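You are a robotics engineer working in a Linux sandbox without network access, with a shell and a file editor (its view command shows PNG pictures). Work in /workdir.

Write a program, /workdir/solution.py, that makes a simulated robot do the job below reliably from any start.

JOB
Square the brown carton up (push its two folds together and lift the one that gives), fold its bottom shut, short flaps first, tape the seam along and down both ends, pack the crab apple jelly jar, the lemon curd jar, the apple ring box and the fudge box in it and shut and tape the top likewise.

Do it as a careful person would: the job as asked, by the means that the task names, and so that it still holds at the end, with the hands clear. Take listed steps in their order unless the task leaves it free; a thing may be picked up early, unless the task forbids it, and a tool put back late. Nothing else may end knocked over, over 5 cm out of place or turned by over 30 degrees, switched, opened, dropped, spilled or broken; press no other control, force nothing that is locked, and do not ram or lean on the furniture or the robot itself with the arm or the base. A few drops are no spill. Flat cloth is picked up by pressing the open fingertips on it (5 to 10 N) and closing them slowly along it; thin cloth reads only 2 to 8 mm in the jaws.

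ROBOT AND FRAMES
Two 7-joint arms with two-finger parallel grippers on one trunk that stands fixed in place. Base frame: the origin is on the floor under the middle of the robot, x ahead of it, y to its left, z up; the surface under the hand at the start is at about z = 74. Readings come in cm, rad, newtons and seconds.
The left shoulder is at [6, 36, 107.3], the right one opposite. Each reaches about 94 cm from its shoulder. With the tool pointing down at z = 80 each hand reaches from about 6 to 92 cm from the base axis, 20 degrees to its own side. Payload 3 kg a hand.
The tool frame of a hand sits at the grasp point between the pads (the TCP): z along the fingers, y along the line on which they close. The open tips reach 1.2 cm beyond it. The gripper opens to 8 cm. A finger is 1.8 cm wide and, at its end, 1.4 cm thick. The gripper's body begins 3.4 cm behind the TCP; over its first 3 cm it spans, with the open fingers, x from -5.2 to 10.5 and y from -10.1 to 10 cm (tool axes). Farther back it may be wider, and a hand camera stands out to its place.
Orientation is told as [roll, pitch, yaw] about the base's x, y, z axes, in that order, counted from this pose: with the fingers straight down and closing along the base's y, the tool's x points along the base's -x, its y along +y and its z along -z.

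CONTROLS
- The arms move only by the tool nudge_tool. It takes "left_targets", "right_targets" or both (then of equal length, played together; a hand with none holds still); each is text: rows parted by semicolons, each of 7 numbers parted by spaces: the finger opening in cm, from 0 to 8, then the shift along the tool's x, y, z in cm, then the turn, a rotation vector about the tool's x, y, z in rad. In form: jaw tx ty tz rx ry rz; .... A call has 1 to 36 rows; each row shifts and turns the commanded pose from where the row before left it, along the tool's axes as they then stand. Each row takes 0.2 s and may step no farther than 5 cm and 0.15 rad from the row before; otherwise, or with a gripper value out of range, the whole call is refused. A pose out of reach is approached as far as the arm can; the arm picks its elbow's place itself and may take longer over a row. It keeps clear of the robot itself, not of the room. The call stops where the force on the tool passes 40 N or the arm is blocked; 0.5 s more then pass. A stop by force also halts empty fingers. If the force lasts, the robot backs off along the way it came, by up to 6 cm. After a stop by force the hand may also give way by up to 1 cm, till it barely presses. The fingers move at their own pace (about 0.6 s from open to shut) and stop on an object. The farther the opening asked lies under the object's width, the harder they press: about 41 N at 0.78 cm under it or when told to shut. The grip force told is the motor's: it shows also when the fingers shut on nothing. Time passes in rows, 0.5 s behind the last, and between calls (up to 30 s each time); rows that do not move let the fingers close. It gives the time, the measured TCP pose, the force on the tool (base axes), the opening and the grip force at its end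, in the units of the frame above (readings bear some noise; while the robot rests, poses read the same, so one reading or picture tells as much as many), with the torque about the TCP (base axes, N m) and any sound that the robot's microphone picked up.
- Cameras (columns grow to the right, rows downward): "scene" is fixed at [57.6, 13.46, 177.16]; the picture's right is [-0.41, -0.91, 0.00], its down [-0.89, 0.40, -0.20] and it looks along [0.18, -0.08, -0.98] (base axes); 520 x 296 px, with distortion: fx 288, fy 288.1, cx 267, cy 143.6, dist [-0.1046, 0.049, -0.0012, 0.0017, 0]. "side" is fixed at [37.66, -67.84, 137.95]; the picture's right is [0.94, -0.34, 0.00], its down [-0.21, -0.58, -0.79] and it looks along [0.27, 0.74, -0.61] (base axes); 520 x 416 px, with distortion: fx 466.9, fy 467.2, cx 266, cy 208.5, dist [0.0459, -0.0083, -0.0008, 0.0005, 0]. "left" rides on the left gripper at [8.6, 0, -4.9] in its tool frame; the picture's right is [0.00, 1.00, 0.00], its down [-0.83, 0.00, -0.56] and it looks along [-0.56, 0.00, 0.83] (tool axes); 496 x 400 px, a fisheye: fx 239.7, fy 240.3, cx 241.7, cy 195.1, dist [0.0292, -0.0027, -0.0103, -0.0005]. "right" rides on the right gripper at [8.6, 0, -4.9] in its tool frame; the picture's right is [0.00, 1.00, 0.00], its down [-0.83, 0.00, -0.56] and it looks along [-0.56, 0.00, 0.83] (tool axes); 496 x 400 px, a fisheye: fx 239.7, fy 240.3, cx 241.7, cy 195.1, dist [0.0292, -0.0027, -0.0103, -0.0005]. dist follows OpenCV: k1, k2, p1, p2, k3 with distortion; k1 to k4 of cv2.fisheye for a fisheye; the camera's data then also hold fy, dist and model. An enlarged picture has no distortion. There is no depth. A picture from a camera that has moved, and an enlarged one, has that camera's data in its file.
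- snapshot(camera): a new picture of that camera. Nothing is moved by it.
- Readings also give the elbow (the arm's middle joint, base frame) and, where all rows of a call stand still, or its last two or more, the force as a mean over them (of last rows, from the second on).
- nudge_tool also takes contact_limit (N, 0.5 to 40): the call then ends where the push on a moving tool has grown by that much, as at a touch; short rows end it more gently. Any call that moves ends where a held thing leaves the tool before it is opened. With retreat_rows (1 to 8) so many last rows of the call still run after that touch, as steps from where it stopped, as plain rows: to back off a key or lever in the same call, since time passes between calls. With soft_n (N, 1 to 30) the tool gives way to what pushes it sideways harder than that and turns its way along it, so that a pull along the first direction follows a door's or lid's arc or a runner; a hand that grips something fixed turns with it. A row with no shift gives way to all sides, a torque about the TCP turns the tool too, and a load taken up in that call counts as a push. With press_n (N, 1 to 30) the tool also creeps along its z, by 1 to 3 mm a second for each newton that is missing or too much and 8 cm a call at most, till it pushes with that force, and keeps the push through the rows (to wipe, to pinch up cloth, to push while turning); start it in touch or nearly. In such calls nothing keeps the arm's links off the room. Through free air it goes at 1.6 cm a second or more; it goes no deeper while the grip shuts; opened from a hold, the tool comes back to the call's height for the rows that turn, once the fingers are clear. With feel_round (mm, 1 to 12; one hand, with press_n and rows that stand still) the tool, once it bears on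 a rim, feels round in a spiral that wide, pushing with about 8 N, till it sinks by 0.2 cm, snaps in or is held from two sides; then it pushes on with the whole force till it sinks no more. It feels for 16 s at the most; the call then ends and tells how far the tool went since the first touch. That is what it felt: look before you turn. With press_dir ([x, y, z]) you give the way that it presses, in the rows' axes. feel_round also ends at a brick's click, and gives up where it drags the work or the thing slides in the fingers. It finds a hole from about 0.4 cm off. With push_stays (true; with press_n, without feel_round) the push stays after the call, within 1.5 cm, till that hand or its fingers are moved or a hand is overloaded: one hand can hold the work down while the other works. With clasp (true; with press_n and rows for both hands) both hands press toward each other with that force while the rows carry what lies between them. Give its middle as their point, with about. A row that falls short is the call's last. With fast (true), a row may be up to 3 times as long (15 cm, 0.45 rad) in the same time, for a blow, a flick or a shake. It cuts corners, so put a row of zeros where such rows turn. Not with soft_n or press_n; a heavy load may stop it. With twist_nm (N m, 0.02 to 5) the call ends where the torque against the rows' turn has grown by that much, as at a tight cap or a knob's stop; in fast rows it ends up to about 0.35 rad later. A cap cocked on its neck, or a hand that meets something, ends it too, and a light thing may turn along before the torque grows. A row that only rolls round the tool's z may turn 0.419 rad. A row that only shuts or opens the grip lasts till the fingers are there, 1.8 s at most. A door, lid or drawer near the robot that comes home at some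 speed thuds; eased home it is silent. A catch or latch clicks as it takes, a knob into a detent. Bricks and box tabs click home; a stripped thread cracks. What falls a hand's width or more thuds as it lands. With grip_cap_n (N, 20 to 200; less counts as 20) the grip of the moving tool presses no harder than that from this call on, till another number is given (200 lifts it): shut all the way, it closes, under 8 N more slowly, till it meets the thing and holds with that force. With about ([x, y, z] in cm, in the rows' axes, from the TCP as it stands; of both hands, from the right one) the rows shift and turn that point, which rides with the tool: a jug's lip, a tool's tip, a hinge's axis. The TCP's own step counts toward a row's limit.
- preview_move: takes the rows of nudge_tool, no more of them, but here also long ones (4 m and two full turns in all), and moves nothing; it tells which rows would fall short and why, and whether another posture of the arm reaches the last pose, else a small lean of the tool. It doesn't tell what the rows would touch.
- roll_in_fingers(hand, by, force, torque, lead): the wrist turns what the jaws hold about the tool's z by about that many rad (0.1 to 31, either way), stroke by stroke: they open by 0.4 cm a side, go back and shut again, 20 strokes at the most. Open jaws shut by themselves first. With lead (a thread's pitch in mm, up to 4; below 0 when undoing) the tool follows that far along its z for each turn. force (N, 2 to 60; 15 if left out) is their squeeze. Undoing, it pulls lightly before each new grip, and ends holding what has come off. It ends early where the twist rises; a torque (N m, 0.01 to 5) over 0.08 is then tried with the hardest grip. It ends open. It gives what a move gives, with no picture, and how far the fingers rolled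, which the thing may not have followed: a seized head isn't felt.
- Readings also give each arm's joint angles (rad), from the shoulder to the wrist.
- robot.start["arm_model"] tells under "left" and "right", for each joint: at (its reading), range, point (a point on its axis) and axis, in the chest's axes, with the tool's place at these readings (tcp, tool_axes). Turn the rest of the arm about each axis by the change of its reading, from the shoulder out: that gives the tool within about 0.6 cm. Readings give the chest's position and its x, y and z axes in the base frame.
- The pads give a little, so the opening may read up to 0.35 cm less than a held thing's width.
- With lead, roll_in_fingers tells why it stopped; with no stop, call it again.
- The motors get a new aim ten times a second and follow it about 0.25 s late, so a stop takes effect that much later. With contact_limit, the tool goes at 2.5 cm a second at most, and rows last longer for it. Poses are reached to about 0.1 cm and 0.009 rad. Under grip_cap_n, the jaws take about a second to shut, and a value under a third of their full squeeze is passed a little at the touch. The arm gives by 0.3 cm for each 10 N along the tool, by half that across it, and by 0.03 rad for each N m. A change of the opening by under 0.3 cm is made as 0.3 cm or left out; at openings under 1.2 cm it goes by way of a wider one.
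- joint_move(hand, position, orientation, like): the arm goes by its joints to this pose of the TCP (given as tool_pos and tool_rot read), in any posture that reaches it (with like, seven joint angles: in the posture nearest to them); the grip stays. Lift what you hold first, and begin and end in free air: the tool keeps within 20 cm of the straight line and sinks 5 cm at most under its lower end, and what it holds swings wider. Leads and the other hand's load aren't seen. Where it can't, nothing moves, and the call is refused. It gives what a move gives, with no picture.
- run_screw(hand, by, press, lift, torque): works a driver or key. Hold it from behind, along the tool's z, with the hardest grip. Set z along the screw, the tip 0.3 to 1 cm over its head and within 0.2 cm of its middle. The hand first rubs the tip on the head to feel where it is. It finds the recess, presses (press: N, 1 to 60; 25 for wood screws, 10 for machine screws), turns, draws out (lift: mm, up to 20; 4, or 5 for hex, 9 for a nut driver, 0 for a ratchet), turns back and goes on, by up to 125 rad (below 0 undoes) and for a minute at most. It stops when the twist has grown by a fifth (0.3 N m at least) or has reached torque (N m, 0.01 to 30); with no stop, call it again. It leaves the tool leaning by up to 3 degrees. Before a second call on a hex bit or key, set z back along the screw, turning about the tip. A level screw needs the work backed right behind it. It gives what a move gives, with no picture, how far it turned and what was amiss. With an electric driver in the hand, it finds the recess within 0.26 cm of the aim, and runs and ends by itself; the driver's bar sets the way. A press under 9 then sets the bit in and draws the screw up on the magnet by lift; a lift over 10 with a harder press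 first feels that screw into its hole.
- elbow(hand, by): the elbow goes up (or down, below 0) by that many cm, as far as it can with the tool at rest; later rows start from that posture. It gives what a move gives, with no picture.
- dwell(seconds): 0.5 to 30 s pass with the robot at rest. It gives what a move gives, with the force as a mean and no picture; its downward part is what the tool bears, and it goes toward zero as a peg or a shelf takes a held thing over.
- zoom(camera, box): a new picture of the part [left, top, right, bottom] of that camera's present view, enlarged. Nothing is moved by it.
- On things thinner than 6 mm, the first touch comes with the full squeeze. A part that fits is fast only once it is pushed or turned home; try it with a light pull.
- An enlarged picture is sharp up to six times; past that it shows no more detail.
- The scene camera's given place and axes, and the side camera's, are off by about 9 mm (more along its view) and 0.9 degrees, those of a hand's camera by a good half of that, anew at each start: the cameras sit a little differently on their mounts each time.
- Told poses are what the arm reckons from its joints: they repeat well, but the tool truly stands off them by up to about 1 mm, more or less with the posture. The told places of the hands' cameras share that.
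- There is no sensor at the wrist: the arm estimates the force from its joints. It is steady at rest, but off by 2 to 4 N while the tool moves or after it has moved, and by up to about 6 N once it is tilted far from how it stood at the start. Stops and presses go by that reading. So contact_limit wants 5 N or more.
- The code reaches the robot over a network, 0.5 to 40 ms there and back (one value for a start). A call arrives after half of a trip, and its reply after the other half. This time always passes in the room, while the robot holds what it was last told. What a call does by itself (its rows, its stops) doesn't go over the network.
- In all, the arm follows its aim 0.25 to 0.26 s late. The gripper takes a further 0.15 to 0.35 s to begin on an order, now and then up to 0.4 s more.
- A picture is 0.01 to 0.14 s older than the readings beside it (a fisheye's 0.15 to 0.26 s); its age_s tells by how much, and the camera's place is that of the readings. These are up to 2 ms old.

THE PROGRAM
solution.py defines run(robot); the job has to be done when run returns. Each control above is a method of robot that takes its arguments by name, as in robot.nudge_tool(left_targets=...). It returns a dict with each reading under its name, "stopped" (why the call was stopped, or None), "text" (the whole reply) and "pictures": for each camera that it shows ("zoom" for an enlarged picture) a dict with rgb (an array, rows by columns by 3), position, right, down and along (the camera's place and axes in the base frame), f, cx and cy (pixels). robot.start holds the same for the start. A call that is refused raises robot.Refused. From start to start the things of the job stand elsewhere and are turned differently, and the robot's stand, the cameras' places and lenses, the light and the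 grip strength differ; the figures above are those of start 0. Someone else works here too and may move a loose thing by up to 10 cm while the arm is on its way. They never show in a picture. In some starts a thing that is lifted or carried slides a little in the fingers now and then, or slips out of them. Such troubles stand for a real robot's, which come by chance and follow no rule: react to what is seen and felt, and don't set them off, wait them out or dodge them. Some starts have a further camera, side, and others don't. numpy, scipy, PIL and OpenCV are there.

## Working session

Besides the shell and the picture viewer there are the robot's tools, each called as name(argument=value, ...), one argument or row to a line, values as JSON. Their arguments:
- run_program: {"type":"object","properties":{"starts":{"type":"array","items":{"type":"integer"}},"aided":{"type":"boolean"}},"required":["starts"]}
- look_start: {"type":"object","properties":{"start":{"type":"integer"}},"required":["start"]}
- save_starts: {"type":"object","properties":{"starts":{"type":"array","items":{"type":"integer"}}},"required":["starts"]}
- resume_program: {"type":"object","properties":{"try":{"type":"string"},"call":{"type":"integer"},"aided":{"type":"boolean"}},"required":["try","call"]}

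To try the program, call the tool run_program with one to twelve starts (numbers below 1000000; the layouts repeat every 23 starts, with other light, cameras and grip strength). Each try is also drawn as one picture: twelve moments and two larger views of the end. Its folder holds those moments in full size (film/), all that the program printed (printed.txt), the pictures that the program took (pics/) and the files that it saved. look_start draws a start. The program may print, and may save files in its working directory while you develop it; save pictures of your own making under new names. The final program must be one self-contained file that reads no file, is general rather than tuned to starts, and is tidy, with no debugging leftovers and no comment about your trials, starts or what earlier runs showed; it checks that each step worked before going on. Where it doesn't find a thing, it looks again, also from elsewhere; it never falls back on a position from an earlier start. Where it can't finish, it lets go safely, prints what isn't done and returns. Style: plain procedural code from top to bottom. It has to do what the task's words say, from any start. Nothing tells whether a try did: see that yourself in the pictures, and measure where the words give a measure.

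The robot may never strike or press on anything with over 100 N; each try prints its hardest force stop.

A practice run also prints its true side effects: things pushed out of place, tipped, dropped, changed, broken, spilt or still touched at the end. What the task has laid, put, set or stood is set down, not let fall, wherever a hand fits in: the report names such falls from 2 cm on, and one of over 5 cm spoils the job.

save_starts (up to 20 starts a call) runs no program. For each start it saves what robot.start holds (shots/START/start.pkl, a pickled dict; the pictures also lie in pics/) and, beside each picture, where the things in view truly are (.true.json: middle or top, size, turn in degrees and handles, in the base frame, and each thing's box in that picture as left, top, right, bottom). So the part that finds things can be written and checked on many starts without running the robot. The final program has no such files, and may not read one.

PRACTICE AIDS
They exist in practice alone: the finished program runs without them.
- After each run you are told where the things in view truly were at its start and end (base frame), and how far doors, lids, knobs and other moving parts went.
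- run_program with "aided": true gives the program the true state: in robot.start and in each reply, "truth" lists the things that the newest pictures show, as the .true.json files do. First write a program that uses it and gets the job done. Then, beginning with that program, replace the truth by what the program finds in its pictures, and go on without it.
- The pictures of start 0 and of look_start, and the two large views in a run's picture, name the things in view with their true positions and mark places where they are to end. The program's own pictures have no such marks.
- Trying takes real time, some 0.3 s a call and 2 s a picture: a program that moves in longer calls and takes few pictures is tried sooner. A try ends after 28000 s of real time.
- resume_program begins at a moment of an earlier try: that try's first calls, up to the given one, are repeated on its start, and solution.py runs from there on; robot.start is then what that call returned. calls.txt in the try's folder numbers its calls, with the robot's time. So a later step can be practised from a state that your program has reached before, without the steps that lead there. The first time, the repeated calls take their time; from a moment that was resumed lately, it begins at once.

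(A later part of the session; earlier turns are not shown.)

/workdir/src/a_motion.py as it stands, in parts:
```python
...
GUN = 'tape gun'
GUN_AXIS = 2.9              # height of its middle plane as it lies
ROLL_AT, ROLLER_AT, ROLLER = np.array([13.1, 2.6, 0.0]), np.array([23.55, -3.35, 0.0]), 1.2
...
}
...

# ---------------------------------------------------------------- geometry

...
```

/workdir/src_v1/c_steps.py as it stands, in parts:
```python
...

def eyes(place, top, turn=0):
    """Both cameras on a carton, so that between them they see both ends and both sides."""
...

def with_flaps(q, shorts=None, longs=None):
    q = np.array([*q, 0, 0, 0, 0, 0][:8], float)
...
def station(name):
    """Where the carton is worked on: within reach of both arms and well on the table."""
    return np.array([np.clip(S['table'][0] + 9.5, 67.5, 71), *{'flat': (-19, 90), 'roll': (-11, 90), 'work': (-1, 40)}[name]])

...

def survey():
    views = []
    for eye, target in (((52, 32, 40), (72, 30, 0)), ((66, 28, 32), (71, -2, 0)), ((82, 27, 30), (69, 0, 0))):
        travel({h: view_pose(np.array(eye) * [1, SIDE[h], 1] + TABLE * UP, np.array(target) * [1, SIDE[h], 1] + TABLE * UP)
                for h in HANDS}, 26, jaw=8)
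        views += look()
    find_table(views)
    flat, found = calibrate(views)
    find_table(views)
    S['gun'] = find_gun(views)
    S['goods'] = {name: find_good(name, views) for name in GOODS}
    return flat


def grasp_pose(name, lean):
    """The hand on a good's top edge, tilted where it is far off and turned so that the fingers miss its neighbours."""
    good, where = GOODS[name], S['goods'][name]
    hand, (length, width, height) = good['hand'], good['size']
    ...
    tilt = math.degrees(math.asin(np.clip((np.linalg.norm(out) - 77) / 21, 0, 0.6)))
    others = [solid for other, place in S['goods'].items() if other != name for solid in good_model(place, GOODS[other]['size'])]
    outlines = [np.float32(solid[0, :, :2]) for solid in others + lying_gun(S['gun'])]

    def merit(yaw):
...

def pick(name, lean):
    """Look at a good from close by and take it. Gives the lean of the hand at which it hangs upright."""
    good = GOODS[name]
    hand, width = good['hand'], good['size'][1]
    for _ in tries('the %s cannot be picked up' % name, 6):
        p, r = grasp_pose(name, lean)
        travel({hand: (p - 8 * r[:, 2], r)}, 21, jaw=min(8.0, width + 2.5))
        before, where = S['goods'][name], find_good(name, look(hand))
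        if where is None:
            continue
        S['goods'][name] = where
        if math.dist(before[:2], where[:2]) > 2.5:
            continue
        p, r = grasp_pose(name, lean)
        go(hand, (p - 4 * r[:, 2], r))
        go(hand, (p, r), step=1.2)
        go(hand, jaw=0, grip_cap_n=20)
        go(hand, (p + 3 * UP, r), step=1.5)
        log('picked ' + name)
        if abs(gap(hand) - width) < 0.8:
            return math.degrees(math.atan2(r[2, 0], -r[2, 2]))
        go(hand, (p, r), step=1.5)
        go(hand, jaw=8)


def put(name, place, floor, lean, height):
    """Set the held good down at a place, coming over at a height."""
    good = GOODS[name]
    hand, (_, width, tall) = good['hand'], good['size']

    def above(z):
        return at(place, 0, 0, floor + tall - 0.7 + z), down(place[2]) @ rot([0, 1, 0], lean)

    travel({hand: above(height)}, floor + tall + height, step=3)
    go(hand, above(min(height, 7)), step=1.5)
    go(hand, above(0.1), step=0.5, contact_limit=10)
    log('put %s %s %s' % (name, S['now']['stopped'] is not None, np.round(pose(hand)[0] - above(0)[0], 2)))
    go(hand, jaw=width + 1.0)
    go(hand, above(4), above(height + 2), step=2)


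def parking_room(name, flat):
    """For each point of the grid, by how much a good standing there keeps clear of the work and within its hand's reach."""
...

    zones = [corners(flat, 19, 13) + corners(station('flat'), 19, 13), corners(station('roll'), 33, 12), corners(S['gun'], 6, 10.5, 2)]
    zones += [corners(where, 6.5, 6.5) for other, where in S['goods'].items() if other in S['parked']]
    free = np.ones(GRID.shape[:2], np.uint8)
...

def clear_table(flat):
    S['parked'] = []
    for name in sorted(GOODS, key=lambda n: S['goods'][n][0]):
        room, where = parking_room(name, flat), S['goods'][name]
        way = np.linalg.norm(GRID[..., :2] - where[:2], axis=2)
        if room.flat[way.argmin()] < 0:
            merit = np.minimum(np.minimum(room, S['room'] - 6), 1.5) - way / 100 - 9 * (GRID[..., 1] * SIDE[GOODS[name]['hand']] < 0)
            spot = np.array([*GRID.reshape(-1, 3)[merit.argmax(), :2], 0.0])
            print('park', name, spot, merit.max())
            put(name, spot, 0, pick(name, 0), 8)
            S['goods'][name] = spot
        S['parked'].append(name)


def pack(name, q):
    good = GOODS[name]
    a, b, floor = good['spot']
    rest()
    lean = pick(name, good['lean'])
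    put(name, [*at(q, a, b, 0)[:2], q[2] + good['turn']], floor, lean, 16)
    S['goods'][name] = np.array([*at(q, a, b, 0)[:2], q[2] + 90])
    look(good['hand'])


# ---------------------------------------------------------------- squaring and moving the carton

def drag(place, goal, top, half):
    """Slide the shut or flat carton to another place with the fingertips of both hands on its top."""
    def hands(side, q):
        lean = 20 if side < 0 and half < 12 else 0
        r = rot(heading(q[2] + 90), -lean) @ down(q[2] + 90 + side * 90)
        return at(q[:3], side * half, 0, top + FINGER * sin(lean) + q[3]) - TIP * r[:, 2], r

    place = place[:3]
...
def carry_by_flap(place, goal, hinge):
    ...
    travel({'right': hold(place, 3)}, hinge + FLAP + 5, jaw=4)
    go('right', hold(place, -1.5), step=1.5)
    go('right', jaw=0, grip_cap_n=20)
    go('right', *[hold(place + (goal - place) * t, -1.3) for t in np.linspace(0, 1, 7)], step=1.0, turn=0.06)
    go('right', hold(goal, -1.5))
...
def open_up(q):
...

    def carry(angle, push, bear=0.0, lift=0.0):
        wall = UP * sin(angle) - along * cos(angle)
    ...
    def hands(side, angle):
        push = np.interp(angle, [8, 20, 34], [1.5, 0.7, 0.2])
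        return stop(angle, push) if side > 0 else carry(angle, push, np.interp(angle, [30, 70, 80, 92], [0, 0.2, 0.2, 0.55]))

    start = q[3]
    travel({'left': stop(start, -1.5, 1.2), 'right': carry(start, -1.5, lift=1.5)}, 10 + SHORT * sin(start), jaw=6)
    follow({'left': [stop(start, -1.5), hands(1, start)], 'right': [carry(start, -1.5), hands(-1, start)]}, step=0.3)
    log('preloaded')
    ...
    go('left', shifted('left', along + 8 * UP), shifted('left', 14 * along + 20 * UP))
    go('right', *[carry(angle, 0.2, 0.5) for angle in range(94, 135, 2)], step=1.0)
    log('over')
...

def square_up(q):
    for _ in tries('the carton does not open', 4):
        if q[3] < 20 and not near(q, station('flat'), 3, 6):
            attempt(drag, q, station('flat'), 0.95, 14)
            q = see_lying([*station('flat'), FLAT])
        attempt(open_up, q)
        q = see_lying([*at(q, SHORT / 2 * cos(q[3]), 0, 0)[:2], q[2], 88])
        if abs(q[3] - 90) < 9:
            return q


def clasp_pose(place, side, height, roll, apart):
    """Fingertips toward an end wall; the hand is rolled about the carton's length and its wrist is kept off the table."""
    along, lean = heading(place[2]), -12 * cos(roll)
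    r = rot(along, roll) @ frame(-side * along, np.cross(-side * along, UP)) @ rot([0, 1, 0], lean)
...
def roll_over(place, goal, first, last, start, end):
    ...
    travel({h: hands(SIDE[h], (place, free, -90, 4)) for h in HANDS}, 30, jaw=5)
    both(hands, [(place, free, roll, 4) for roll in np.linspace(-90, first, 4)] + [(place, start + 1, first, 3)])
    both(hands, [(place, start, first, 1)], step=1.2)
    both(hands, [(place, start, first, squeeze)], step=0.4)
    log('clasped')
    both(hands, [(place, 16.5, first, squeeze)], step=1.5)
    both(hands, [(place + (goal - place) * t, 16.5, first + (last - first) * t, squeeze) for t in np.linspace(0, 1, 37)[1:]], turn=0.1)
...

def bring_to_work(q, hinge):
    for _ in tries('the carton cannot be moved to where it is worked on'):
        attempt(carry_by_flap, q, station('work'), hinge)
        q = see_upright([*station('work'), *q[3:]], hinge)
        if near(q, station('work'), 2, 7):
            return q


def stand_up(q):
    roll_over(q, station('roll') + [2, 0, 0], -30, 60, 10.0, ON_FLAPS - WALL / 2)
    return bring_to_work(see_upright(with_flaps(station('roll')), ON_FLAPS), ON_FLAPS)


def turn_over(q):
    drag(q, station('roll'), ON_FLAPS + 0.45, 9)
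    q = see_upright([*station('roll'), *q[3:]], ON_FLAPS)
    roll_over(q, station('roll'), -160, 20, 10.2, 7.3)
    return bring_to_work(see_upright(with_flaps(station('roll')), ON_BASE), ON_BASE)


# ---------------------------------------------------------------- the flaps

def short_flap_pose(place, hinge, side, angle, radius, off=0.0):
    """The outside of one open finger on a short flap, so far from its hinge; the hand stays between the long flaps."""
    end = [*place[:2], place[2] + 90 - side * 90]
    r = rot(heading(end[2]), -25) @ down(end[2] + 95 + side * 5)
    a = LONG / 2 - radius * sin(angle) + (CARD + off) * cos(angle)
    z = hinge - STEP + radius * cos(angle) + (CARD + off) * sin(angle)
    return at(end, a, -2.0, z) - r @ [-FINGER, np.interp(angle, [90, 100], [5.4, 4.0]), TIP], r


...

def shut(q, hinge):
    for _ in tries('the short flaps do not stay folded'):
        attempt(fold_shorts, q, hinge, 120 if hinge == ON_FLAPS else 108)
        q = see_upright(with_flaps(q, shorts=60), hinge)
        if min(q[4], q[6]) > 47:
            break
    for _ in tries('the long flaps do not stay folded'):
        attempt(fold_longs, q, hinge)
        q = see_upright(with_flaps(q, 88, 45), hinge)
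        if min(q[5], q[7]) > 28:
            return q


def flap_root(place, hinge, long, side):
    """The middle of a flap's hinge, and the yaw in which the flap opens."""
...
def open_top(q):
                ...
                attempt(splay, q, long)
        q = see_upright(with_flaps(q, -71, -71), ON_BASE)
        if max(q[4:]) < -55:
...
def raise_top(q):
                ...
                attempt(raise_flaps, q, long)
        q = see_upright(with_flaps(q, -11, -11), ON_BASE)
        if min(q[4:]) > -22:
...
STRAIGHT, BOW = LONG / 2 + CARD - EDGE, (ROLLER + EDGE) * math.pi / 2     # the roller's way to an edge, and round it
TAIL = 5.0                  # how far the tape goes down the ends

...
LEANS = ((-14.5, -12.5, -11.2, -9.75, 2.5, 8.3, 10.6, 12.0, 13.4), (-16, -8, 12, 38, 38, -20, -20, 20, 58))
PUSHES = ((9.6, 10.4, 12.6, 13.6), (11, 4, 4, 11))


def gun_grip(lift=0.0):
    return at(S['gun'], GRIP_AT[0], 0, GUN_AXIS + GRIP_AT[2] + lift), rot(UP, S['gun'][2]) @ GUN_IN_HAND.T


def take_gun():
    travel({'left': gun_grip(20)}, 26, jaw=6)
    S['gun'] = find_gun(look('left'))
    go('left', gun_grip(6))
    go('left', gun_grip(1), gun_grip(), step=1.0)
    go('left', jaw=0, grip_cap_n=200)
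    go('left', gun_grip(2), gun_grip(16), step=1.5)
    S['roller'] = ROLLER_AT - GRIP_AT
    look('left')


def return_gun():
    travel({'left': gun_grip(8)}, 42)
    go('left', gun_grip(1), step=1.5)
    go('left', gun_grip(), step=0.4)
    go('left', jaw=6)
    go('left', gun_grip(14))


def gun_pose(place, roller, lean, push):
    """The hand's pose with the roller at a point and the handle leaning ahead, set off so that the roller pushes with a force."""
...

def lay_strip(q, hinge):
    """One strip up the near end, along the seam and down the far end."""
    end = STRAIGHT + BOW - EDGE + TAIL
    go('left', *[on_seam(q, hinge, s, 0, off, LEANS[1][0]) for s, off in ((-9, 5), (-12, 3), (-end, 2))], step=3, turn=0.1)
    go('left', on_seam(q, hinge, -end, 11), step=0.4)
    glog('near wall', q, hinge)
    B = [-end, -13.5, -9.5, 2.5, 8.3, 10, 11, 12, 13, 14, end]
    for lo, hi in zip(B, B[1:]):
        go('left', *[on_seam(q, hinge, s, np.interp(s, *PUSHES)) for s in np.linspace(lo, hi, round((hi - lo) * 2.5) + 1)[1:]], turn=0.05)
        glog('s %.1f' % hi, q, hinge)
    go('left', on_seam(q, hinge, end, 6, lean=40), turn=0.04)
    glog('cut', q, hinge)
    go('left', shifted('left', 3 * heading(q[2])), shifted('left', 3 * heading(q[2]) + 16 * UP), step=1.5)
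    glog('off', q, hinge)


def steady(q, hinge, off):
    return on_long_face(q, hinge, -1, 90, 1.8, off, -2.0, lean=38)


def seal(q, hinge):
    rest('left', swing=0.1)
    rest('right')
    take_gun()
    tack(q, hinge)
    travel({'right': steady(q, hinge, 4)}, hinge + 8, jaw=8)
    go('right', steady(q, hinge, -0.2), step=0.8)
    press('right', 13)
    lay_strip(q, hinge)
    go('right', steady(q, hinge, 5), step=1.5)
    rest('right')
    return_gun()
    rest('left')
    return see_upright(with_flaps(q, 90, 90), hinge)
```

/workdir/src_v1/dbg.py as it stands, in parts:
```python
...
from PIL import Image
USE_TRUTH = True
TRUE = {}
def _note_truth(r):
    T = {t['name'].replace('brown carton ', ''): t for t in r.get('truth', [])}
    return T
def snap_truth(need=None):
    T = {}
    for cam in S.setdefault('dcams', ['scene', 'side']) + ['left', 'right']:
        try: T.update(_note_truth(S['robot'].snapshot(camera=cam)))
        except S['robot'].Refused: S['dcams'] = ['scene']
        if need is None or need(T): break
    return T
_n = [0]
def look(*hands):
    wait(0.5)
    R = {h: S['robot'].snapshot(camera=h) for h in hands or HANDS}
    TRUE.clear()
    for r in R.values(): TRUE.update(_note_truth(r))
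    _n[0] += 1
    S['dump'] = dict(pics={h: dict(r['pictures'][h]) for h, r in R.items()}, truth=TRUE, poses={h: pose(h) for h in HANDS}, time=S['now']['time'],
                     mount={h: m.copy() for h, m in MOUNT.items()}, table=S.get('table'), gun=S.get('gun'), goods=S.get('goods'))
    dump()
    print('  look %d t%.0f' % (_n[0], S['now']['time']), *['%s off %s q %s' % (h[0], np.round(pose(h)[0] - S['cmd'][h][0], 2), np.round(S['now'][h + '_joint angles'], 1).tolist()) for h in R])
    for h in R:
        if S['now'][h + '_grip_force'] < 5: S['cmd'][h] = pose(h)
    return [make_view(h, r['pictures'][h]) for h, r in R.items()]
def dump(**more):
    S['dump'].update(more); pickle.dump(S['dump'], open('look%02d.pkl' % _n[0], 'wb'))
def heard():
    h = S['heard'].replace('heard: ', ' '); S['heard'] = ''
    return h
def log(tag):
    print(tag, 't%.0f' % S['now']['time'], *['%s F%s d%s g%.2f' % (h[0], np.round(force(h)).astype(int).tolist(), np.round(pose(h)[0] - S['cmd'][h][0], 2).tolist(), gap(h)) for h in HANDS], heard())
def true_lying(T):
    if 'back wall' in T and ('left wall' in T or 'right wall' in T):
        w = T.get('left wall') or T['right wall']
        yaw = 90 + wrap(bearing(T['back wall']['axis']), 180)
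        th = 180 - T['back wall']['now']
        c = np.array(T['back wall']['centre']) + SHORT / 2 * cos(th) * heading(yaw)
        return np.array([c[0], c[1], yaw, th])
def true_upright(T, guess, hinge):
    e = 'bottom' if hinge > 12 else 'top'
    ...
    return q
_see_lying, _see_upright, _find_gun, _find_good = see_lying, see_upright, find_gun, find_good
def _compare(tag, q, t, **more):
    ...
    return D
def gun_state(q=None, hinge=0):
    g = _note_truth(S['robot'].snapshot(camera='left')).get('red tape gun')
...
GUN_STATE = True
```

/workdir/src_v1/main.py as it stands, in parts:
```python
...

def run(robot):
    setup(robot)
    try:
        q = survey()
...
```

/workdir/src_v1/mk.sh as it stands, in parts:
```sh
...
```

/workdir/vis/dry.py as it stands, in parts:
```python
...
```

```bash
cd /workdir; python3 - <<'E'
def between(s,a,b,new):
    i=s.index(a); j=s.index(b,i) if b else len(s)
    return s[:i]+new+s[j:]
s=open('src/c_steps.py').read()
s=between(s,"def eyes(","def with_flaps(",'''def eyes(place, top):
    """Both cameras on a carton, so that between them they see both ends and both sides."""
    target, height = at(place, 0, 0, top / 2), 26 + 0.6 * top
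    return {h: within_reach(h, *view_pose(at(place, 0, 0, height) + away, target))
            for h, away in (('left', 28 * heading(np.interp(place[2], [45, 80], [72, 88]))), ('right', 26 * heading(-126)))}


def see(*guesses):
    """Look at the carton. Each guess is its numbers and how it stands; the one that fits best is given, fitted."""
    for higher in tries('the carton is not to be made out'):
        if higher:
            views = look_round(3 * higher)
            middle = densest(views, [coloured(v, 'brown') & over_table(v, 6) for v in views], 6, 16)
            fits = [(*find_carton(views, [*middle, q[2] + turn, *q[3:]], hinge), hinge) for q, hinge in guesses for turn in (0, -45, 45)]
            q, _, hinge = max(fits, key=lambda fit: fit[1])
            guesses = [(q, hinge), *guesses]
        top = max(hinge + FLAP * cos(min(np.abs(q[4:]))) if hinge else 1 + SHORT * sin(q[3]) for q, hinge in guesses)
        travel(eyes(guesses[0][0], top), top + 7)
        S['views'] = look()
        q, merit, hinge = max(((*find_carton(S['views'], *guess), guess[1]) for guess in guesses), key=lambda fit: fit[1])
        if merit > 0.33:
            return q, hinge


def see_again(hinge, *guesses):
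    return see(*[(guess, hinge) for guess in guesses])[0]


''')
s=between(s,"def survey():","def grasp_pose(",'''def survey():
    """Find the table and all that is on it. Gives the flat carton."""
    for higher in tries('the flat carton is not to be found'):
        views = look_round(3 * higher)
        find_table(views)
        flat, merit = calibrate(views)
        if merit > 0.3:
            find_table(views)
            for name in (GUN, *GOODS):
                locate(name, views)
            return flat


''')
s=s.replace("good, where = GOODS[name], S['goods'][name]","good, where = GOODS[name], S['at'][name]")
s=s.replace("""    others = [solid for other, place in S['goods'].items() if other != name for solid in good_model(place, GOODS[other]['size'])]
    outlines = [np.float32(solid[0, :, :2]) for solid in others + lying_gun(S['gun'])]
""","""    others = [good_model(S['at'][other], GOODS[other]['size'])[0] for other in GOODS if other != name]
    outlines = [np.float32(solid[0, :, :2]) for solid in others + lying_gun(S['at'][GUN])]
""")
s=between(s,"def pick(","def parking_room(",'''def pick(name, lean):
    """Look at a good from close by and take it. Gives the lean of the hand at which it hangs upright."""
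    hand, width = GOODS[name]['hand'], GOODS[name]['size'][1]
    for _ in tries('the %s is not where it was seen' % name, 5):
        p, r = grasp_pose(name, lean)
        travel({hand: (p - 8 * r[:, 2], r)}, 21, jaw=min(8.0, width + 2.5))
        locate(name, look(hand))
        p, r = grasp_pose(name, lean)
        if math.dist(p - 8 * r[:, 2], pose(hand)[0]) < 2.5:
            break
    go(hand, (p - 4 * r[:, 2], r))
    approach({hand: [(p, r)]})
    go(hand, jaw=0, grip_cap_n=20)
    if abs(gap(hand) - width) > 0.6:
        go(hand, jaw=8)
        raise Failed('the %s is not between the fingers' % name)
    S['put_back'][hand] = p, r
    go(hand, (p + 3 * UP, r), step=1.5)
    log('picked ' + name)
    return math.degrees(math.atan2(r[2, 0], -r[2, 2]))


def carry(name, place, floor, lean, height):
    """Pick a good up and set it down at a place, coming over at a height."""
    hand, (_, width, tall) = GOODS[name]['hand'], GOODS[name]['size']
    lean = pick(name, lean)

    def above(z):
        return at(place, 0, 0, floor + tall - 0.7 + z), down(place[2]) @ rot([0, 1, 0], lean)

    travel({hand: above(height)}, floor + tall + height, step=3)
    approach({hand: [above(3.0)]}, step=1.5)
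    go(hand, above(0.1), step=0.5, contact_limit=14)
    log('put %s %s %s' % (name, S['now']['stopped'], np.round(pose(hand)[0] - above(0)[0], 2)))
    if not holds(hand) or pose(hand)[0][2] > above(2.0)[0][2]:
        raise Failed('the %s did not come down where it should' % name)
    go(hand, jaw=width + 1.0)
    go(hand, above(4), above(height + 2), step=2)
    S['at'][name] = np.array(place)


def put_back(hand):
    """Set what a hand holds down where it was taken from."""
    if holds(hand):
        p, r = S['put_back'][hand]
        travel({hand: (p + 8 * UP, r)}, max(24.0, pose(hand)[0][2] - TABLE))
        go(hand, (p + 2.5 * UP, r), step=1.5)
        go(hand, (p, r), step=0.4, contact_limit=10)
        go(hand, jaw=min(8.0, gap(hand) + 3.5))
        go(hand, (p + 14 * UP, r))


''')
s=s.replace("corners(S['gun'], 6, 10.5, 2)]","corners(S['at'][GUN], 6, 10.5, 2)]")
s=s.replace("def parking_room(name, flat):","def parking_room(name, flat, parked):")
s=s.replace("zones += [corners(where, 6.5, 6.5) for other, where in S['goods'].items() if other in S['parked']]","zones += [corners(S['at'][other], 6.5, 6.5) for other in parked]")
s=between(s,"def clear_table(","# ------",'''def clear_table(flat):
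    """Move those goods aside that stand where the carton or the hands will be."""
    parked = []
    for name in sorted(GOODS, key=lambda n: S['at'][n][0]):
        hand, room = GOODS[name]['hand'], parking_room(name, flat, parked)
        way = np.linalg.norm(GRID[..., :2] - S['at'][name][:2], axis=2)
        if room.flat[way.argmin()] < 0:
            merit = np.minimum(np.minimum(room, S['room'] - 6), 1.5) - way / 100 - 9 * (GRID[..., 1] * SIDE[hand] < 0)
            spot = [*GRID.reshape(-1, 3)[merit.argmax(), :2], 0.0]
            print('park', name, np.array(spot), merit.max().round(1))
            for _ in tries('the %s cannot be moved out of the way' % name, 5):
                if attempt(carry, name, spot, 0, 0, 8):
                    break
                put_back(hand)
        parked.append(name)


def pack(name, q):
    good = GOODS[name]
    hand, (a, b, floor) = good['hand'], good['spot']
    for _ in tries('the %s does not get into the carton' % name, 5):
        rest()
        spot = [*at(q, a, b, 0)[:2], q[2] + good['turn']]
        if not attempt(carry, name, spot, floor, good['lean'], 16):
            put_back(hand)
        travel({hand: (at(spot, 0, 0, 25), down(spot[2]))}, 25)
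        views = look(hand)
        q = see_again(ON_BASE, q)
        if is_packed(name, views, q):
            return q


''')
# drag etc: guarded approaches
s=s.replace("""    go('right', hold(place, -1.5), step=1.5)
    go('right', jaw=0, grip_cap_n=20)
""","""    approach({'right': [hold(place, -1.5)]})
    go('right', jaw=0, grip_cap_n=20)
""")
s=s.replace("def carry(angle, push, bear=0.0, lift=0.0):","def lift_fold(angle, push, bear=0.0, lift=0.0):")
s=s.replace("else carry(angle, push,","else lift_fold(angle, push,").replace("'right': carry(start","'right': lift_fold(start").replace("'right': [carry(start","'right': [lift_fold(start").replace("*[carry(angle","*[lift_fold(angle")
s=between(s,"def square_up(","def clasp_pose(",'''def square_up(q):
    q = see_again(LYING, q)
    for _ in tries('the carton does not open', 5):
        if q[3] < 20 and not near(q, station('flat'), 3, 6):
            attempt(drag, q, station('flat'), 0.95, 14)
            q = see_again(LYING, [*station('flat'), FLAT], q)
        else:
            attempt(open_up, q)
            q = see_again(LYING, [*at(q, SHORT / 2 * cos(q[3]), 0, 0)[:2], q[2], 88], q)
            if abs(q[3] - 90) < 9:
                return q


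''')
s=s.replace("""    both(hands, [(place, free, roll, 4) for roll in np.linspace(-90, first, 4)] + [(place, start + 1, first, 3)])
    both(hands, [(place, start, first, 1)], step=1.2)
    both(hands, [(place, start, first, squeeze)], step=0.4)
    log('clasped')
""","""    both(hands, [(place, free, roll, 4) for roll in np.linspace(-90, first, 4)])
    approach({h: [hands(SIDE[h], (place, start + 1, first, 3)), hands(SIDE[h], (place, start, first, 1))] for h in HANDS})
    both(hands, [(place, start, first, squeeze)], step=0.4)
    log('clasped')
    if (force('left') - force('right')) @ heading(place[2]) < 12:
        raise Failed('the carton is not between the hands')
""")
s=between(s,"def bring_to_work(","# ------",'''def bring_to_work(q, hinge):
    for _ in tries('the carton cannot be moved to where it is worked on'):
        attempt(carry_by_flap, q, station('work'), hinge)
        q = see_again(hinge, [*station('work'), *q[3:]], q)
        if near(q, station('work'), 2, 7):
            return q


def stand_up(q):
    """Stand the carton on its top flaps, so that its bottom is up."""
    for _ in tries('the carton cannot be stood up'):
        attempt(roll_over, q, station('roll') + [2, 0, 0], -30, 60, 10.0, ON_FLAPS - WALL / 2)
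        q, hinge = see((with_flaps(station('roll')), ON_FLAPS), (q, LYING))
        if hinge == ON_FLAPS:
            return bring_to_work(q, hinge)


def turn_over(q):
    for _ in tries('the carton cannot be turned over', 5):
        if not near(q, station('roll'), 3, 10):
            attempt(drag, q, station('roll'), ON_FLAPS + 0.45, 9)
            q = see_again(ON_FLAPS, [*station('roll'), *q[3:]], q)
        else:
            attempt(roll_over, q, station('roll'), -160, 20, 10.2, 7.3)
            q, hinge = see((with_flaps(station('roll')), ON_BASE), (q, ON_FLAPS))
            if hinge == ON_BASE:
                return bring_to_work(q, hinge)


''')
s=between(s,"def shut(","def flap_root(",'''def shut(q, hinge):
    """Fold the upper flaps in, the short ones first. They spring back part of the way until they are taped."""
    for _ in tries('the flaps do not stay folded', 6):
        if min(q[4], q[6]) < 45:
            attempt(fold_shorts, q, hinge, 120 if hinge == ON_FLAPS else 108)
            q = see_again(hinge, with_flaps(q, shorts=60), q)
        else:
            attempt(fold_longs, q, hinge)
            q = see_again(hinge, with_flaps(q, 88, 45), q)
            if min(q[5], q[7]) > 28 and min(q[4], q[6]) > 78:
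                return q


''')
s=s.replace("q = see_upright(with_flaps(q, -71, -71), ON_BASE)","q = see_again(ON_BASE, with_flaps(q, -71, -71), q)")
s=s.replace("q = see_upright(with_flaps(q, -11, -11), ON_BASE)","q = see_again(ON_BASE, with_flaps(q, -11, -11), q)")
s=between(s,"def gun_grip(","def gun_pose(",'''def gun_grip(lift=0.0):
    return at(S['at'][GUN], GRIP_AT[0], 0, GUN_AXIS + GRIP_AT[2] + lift), rot(UP, S['at'][GUN][2]) @ GUN_IN_HAND.T


def take_gun():
    for _ in tries('the tape gun is not where it was seen', 5):
        travel({'left': gun_grip(20)}, 26, jaw=6)
        locate(GUN, look('left'))
        if math.dist(gun_grip(20)[0], pose('left')[0]) < 3:
            break
    go('left', gun_grip(6))
    approach({'left': [gun_grip()]})
    go('left', jaw=0, grip_cap_n=200)
    if abs(gap('left') - HANDLE) > 0.25:
        go('left', jaw=6)
        raise Failed('the handle is not between the fingers')
    S['put_back']['left'] = gun_grip()
    go('left', gun_grip(2), gun_grip(16), step=1.5)
    S['roller'] = ROLLER_AT - GRIP_AT
    look('left')


''')
s=s.replace("TAIL = 5.0 ","TAIL = 5.3 ")
s=between(s,"def lay_strip(",None,'''def lay_strip(q, hinge):
    """One strip up the near end, along the seam and down the far end, while the other hand steadies the carton."""
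    def steady(off):
        return on_long_face(q, hinge, -1, 90, 1.8, off, -2.0, lean=38)

    end = STRAIGHT + BOW - EDGE + TAIL
    travel({'right': steady(4)}, hinge + 8, jaw=8)
    go('right', steady(-0.2), step=0.8)
    press('right', 13)
    log('steady')
    go('left', *[on_seam(q, hinge, s, 0, off, LEANS[1][0]) for s, off in ((-9, 5), (-12, 3), (-end, 2))], step=3, turn=0.1)
    S['heard'] = ''
    go('left', on_seam(q, hinge, -end, 11), step=0.4)
    glog('near wall', q, hinge)
    B = [-end, -13.5, -9.5, 2.5, 8.3, 11, 14, end]
    for lo, hi in zip(B, B[1:]):
        go('left', *[on_seam(q, hinge, s, np.interp(s, *PUSHES)) for s in np.linspace(lo, hi, round((hi - lo) * 2.5) + 1)[1:]], turn=0.05)
        glog('s %.1f' % hi, q, hinge)
    torn = 'snap' in S['heard']
    go('left', on_seam(q, hinge, end, 6, lean=40), turn=0.04)
    glog('cut', q, hinge)
    go('left', shifted('left', 3 * heading(q[2])), shifted('left', 3 * heading(q[2]) + 20 * UP), step=1.5)
    go('right', steady(5), step=1.5)
    if torn:
        raise Failed('the tape tore on the way')


def tape(q, hinge):
    rest('left', swing=0.1)
    rest('right')
    take_gun()
    if min(q[5], q[7]) < 86:
        tack(q, hinge)
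    else:
        travel({'left': on_seam(q, hinge, 3, 0, 4, 20)}, hinge + 27, step=3, turn=0.1)
    lay_strip(q, hinge)


def seal(q, hinge):
    for _ in tries('the tape does not run along the seam and down both ends', 4):
        whole = attempt(tape, q, hinge)
        rest('right')
        put_back('left')
        rest('left')
        q = see_again(hinge, with_flaps(q, 90, 90), q)
        cover_ = tape_cover(S['views'], q, hinge); print('tape', np.int32(cover_ * 100))
        if whole and min(q[4:]) > 83 and cover_.min() > 0.3:
            return q
        if min(q[5], q[7]) < 28:
            q = shut(q, hinge)
''')
s=s.replace("PUSHES = ((9.6, 10.4, 12.6, 13.6), (11, 4, 4, 11))","PUSHES = ((2.5, 6.0, 9.6, 10.4, 12.6, 13.6), (11, 9, 9, 4, 4, 12))")
open('src/c_steps.py','w').write(s)

s=open('src/a_motion.py').read()
s=s.replace("GUN_AXIS = 2.9 ","HANDLE = 2.2                # its handle's thickness\nGUN_AXIS = 2.9 ")
open('src/a_motion.py','w').write(s)

open('src/main.py','w').write('''

# ---------------------------------------------------------------- the job

def run(robot):
    setup(robot)
    to_do = ['square the carton up', 'fold its bottom shut', 'tape its bottom', *('pack the ' + name for name in GOODS),
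             'fold its top shut', 'tape its top']
    try:
        q = survey()
        clear_table(q)
        q = square_up(q)
        to_do.pop(0)
        q = shut(stand_up(q), ON_FLAPS)
        to_do.pop(0)
        q = seal(q, ON_FLAPS)
        to_do.pop(0)
        q = open_top(turn_over(q))
        for name in GOODS:
            q = pack(name, q)
            to_do.pop(0)
        q = shut(raise_top(q), ON_BASE)
        to_do.pop(0)
        seal(q, ON_BASE)
        to_do.pop(0)
    except Failed as trouble:
        print('Stopped: %s.' % trouble)
        back_off()
        for hand in HANDS:
            attempt(put_back, hand)
    attempt(rest)
    print('Not done: %s.' % ', '.join(to_do) if to_do else 'The carton is packed and taped.')
''')

s=open('src/dbg.py').read()
s=between(s,"USE_TRUTH = True","def true_lying",'''TRUE = {}
_print = print
def print(*a):
    # everything goes to a file; only the essentials to the reply
    with open('log.txt', 'a') as f: _print(*a, file=f)
    if str(a[0]).startswith(('Trouble', 'Stopped', 'Not done', 'The ')): _print('t%.0f' % S['now']['time'], *a)
def _note_truth(r):
    return {t['name'].replace('brown carton ', ''): t for t in r.get('truth', [])}
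_n = [0]
_look = look
def look(*hands):
    real = S['robot']; R = {}
    class Spy:
        Refused = real.Refused
        def dwell(s, **k): return real.dwell(**k)
        def snapshot(s, camera): R[camera] = real.snapshot(camera=camera); return R[camera]
    S['robot'] = Spy()
    try: views = _look(*hands)
    finally: S['robot'] = real
    TRUE.clear()
    for r in R.values(): TRUE.update(_note_truth(r))
    _n[0] += 1
    S['dump'] = dict(pics={h: dict(r['pictures'][h]) for h, r in R.items()}, truth=TRUE, poses={h: pose(h) for h in HANDS}, time=S['now']['time'],
                     mount={h: m.copy() for h, m in MOUNT.items()}, table=S.get('table'), at=S['at'], room=S.get('room'))
    dump()
    return views
def dump(**more):
    S['dump'].update(more); pickle.dump(S['dump'], open('look%02d.pkl' % _n[0], 'wb'))
_said = [0]
_call = call
_new = ['']
def call(control, **k):
    r = _call(control, **k); _new[0] += ' '.join(l for l in r['text'].split('\\n') if 'heard' in l).replace('heard: ', ' ')
    if r['stopped']: print('  stopped t%.0f' % r['time'], r['stopped'])
    return r
def heard():
    h = _new[0]; _new[0] = ''
    return h
def log(tag):
    print(tag, 't%.0f' % S['now']['time'], *['%s F%s d%s g%.2f' % (h[0], np.round(force(h)).astype(int).tolist(), np.round(pose(h)[0] - S['cmd'][h][0], 2).tolist(), gap(h)) for h in HANDS], heard())
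''')
s=between(s,"_see_lying, _see_upright","def gun_state",'''_see, _locate, _calibrate, _find_carton, _is_packed = see, locate, calibrate, find_carton, is_packed
def _compare(tag, q, t, extra='', **more):
    dump(kind=tag, true=t, found=q, **more)
    print('look %d t%.0f' % (_n[0], S['now']['time']), tag, np.round(q, 1).tolist(), 'err', None if t is None else np.round(q - t, 1).tolist(), extra, heard())
_merits = []
def find_carton(*a):
    q, m = _find_carton(*a); _merits.append(round(float(m), 2)); return q, m
def see(*guesses):
    _merits.clear()
    try: q, hinge = _see(*guesses)
    except Failed: print('merits', _merits); raise
    _compare('upright' if hinge else 'lying', q, true_upright(TRUE, q, hinge) if hinge else true_lying(TRUE), str(_merits), guess=guesses[0][0], hinge=hinge)
    return q, hinge
def locate(name, views):
    q = _locate(name, views); g = TRUE.get('red tape gun' if name == GUN else name)
    t = g and (np.array([*g['handles'][0][:2], g['yaw']]) if name == GUN else np.array([*g['centre'][:2], q[2] + wrap(g['yaw'] - q[2], 180) * ('box' in name)]))
    _compare('gun' if name == GUN else name, q, t, 'tilt %s' % g['tilt'] if g and g.get('tilt') else ''); return q
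def calibrate(views):
    q, found = _calibrate(views)
    print('mount', [np.round(m, 2).tolist() for m in MOUNT.values()], 'merit %.2f' % found, 'table', np.array(S['table']))
    _compare('flat', q, true_lying(TRUE)); return q, found


def restore(run, n):
    import glob
    D = pickle.load(open(glob.glob('/workdir/runs/%s*/look%02d.pkl' % (run, n))[0], 'rb'))
    MOUNT.update(D['mount']); S.update({k: D[k] for k in ('table', 'at', 'room')})
    S['jaw'] = {h: 0.0 if S['now'][h + '_grip_force'] > 10 else min(8.0, round(gap(h), 1)) for h in HANDS}
    for h in HANDS: S.setdefault(('green', h), np.array([-0.2, -0.3]))
    return D
''')
s=s.replace("GUN_STATE = True","GUN_STATE = False")
open('src/dbg.py','w').write(s)
s=open('vis/v.py').read()
s=s.replace("('table','gun','goods')","('table','gun','goods','at','room')")
open('vis/v.py','w').write(s)
E
src/mk.sh main.py; python3 -m pyflakes solution.py 2>/dev/null | head; sed -n 80,100p vis/dry.py
```

```text
    q=open_top(turn_over(q))
    for name in GOODS: pack(name,q)
    see_upright(q,ON_BASE)
    q=raise_top(q); F.brief()
    q=seal(shut(q,ON_BASE),ON_BASE); F.brief(); print(F.t)
```

```bash
cd /workdir; python3 - <<'E'
s=open('vis/dry.py').read()
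i=s.index("def log(tag)")
s=s[:i]+'''def log(tag): pass
def glog(*a): pass
Fake.Refused=ZeroDivisionError
def touch_down(q,hinge,s,lean): go('left',on_seam(q,hinge,s,0,0,lean))
def force(h): return np.array([0,10*SIDE[h],0.])
def look(*h): return []
def find_carton(views,q,hinge): return np.array(q,float),1.0
def find_gun(views): F.held=2.2; return S['at'][GUN]
def find_good(name,views): F.held=GOODS[name]['size'][1]; return S['at'][name]
def is_packed(*a): return True
def tape_cover(*a): return np.ones(2)
F=Fake(); setup(F)
if __name__=='__main__':
    X=float(sys.argv[1]); S['table']=(X-9.5,-70,69)
    S['at']={GUN:np.array([75.4,38.2,5]),'fudge box':np.array([76,-50,0.]),'apple ring box':np.array([65.3,31.5,0]),'crab apple jelly jar':np.array([66.1,57,0]),'lemon curd jar':np.array([67.2,-61,0])}
    Q3W=0.4
    for k in (0,3,6,9): look_round(k)
    F.brief('round')
    rest(swing=0.1)
    q=np.array([*station('flat'),2.]); q=square_up(q); F.held=0.3; q=stand_up(q); F.brief()
    for k in (3,9): look_round(k)
    F.brief('round')
    q=seal(shut(q,ON_FLAPS),ON_FLAPS); F.brief(); F.held=0.3
    q=open_top(turn_over(q))
    for name in GOODS: pack(name,q)
    q=raise_top(q); F.brief()
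    q=seal(shut(q,ON_BASE),ON_BASE); F.brief(); print(F.t)
'''
s=s.replace("'attempt','press',","'attempt','press','call','approach',")
open('vis/dry.py','w').write(s)
E
cd vis; time python3 dry.py 68.5; python3 dry.py 71
```

```text
tape [100 100]
 fold_shorts err 0.0 reach 67.7 (0.39, 'l7') (4.8, 'r3-1') (-0.03, 'body', 'body0')
 fold_longs err 0.0 reach 68.4 (0.68, 'r2') (5.6, 'l2-4') (1.37, 'dark', 'dark')
 fold_long err 0.0 reach 70.3 (0.67, 'r2') (3.8, 'l2-4') (1.32, 'f2', 'dark')
 splay err 0.0 reach 69.0 (0.52, 'l2') (4.5, 'r4-1') (1.3, 'bump', 'bump')
tape [100 100]
 fold_shorts err 0.0 reach 67.6 (0.38, 'l7') (4.9, 'r3-1') (-0.09, 'body', 'body0')
 fold_longs err 0.0 reach 67.7 (0.59, 'r2') (5.6, 'l2-4') (1.37, 'dark', 'dark')
 fold_long err 0.0 reach 69.7 (0.57, 'r2') (3.8, 'l2-4') (1.36, 'dark', 'dark')
 lay_strip err 0.0 reach 69.7 (0.17, 'l5') (4.4, 'l2-1') (6.73, 'f1', 'bump')
786.5000000000312
tape [100 100]
 fold_shorts err 0.0 reach 70.0 (0.32, 'l7') (4.3, 'r3-1') (-0.03, 'body', 'body0')
 fold_longs err 0.0 reach 70.8 (0.58, 'r2') (5.6, 'l2-4') (1.37, 'dark', 'dark')
 fold_long err 0.4 reach 71.9 (0.31, 'r4') (3.8, 'l2-1') (1.32, 'f2', 'dark')
 lay_strip err 0.0 reach 71.8 (0.3, 'l5') (3.9, 'l2-0') (6.73, 'f1', 'bump')
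 splay err 0.0 reach 71.0 (0.42, 'l2') (3.5, 'r4-1') (1.3, 'bump', 'bump')
 raise_flaps err 0.6 reach 71.9 (0.26, 'l4') (7.9, 'r4-1') (7.45, 'bump', 'bump')
tape [100 100]
 fold_shorts err 0.0 reach 69.8 (0.31, 'l7') (4.3, 'r3-1') (-0.09, 'body', 'body0')
 fold_longs err 0.0 reach 70.1 (0.49, 'r2') (5.6, 'l2-4') (1.37, 'dark', 'dark')
 fold_long err 0.1 reach 71.8 (0.47, 'r2') (3.7, 'l2-1') (1.36, 'dark', 'dark')
 lay_strip err 0.1 reach 71.7 (0.17, 'l5') (3.8, 'l2-0') (6.73, 'f1', 'bump')
786.5000000000312
real	0m18.041s
user	0m17.982s
sys	0m0.127s
```

```bash
cd /workdir; sed -i "s/9.5, 67.5, 71)/9.5, 67.5, 69)/" src/c_steps.py; src/mk.sh main.py
```

```text
(no output)
```

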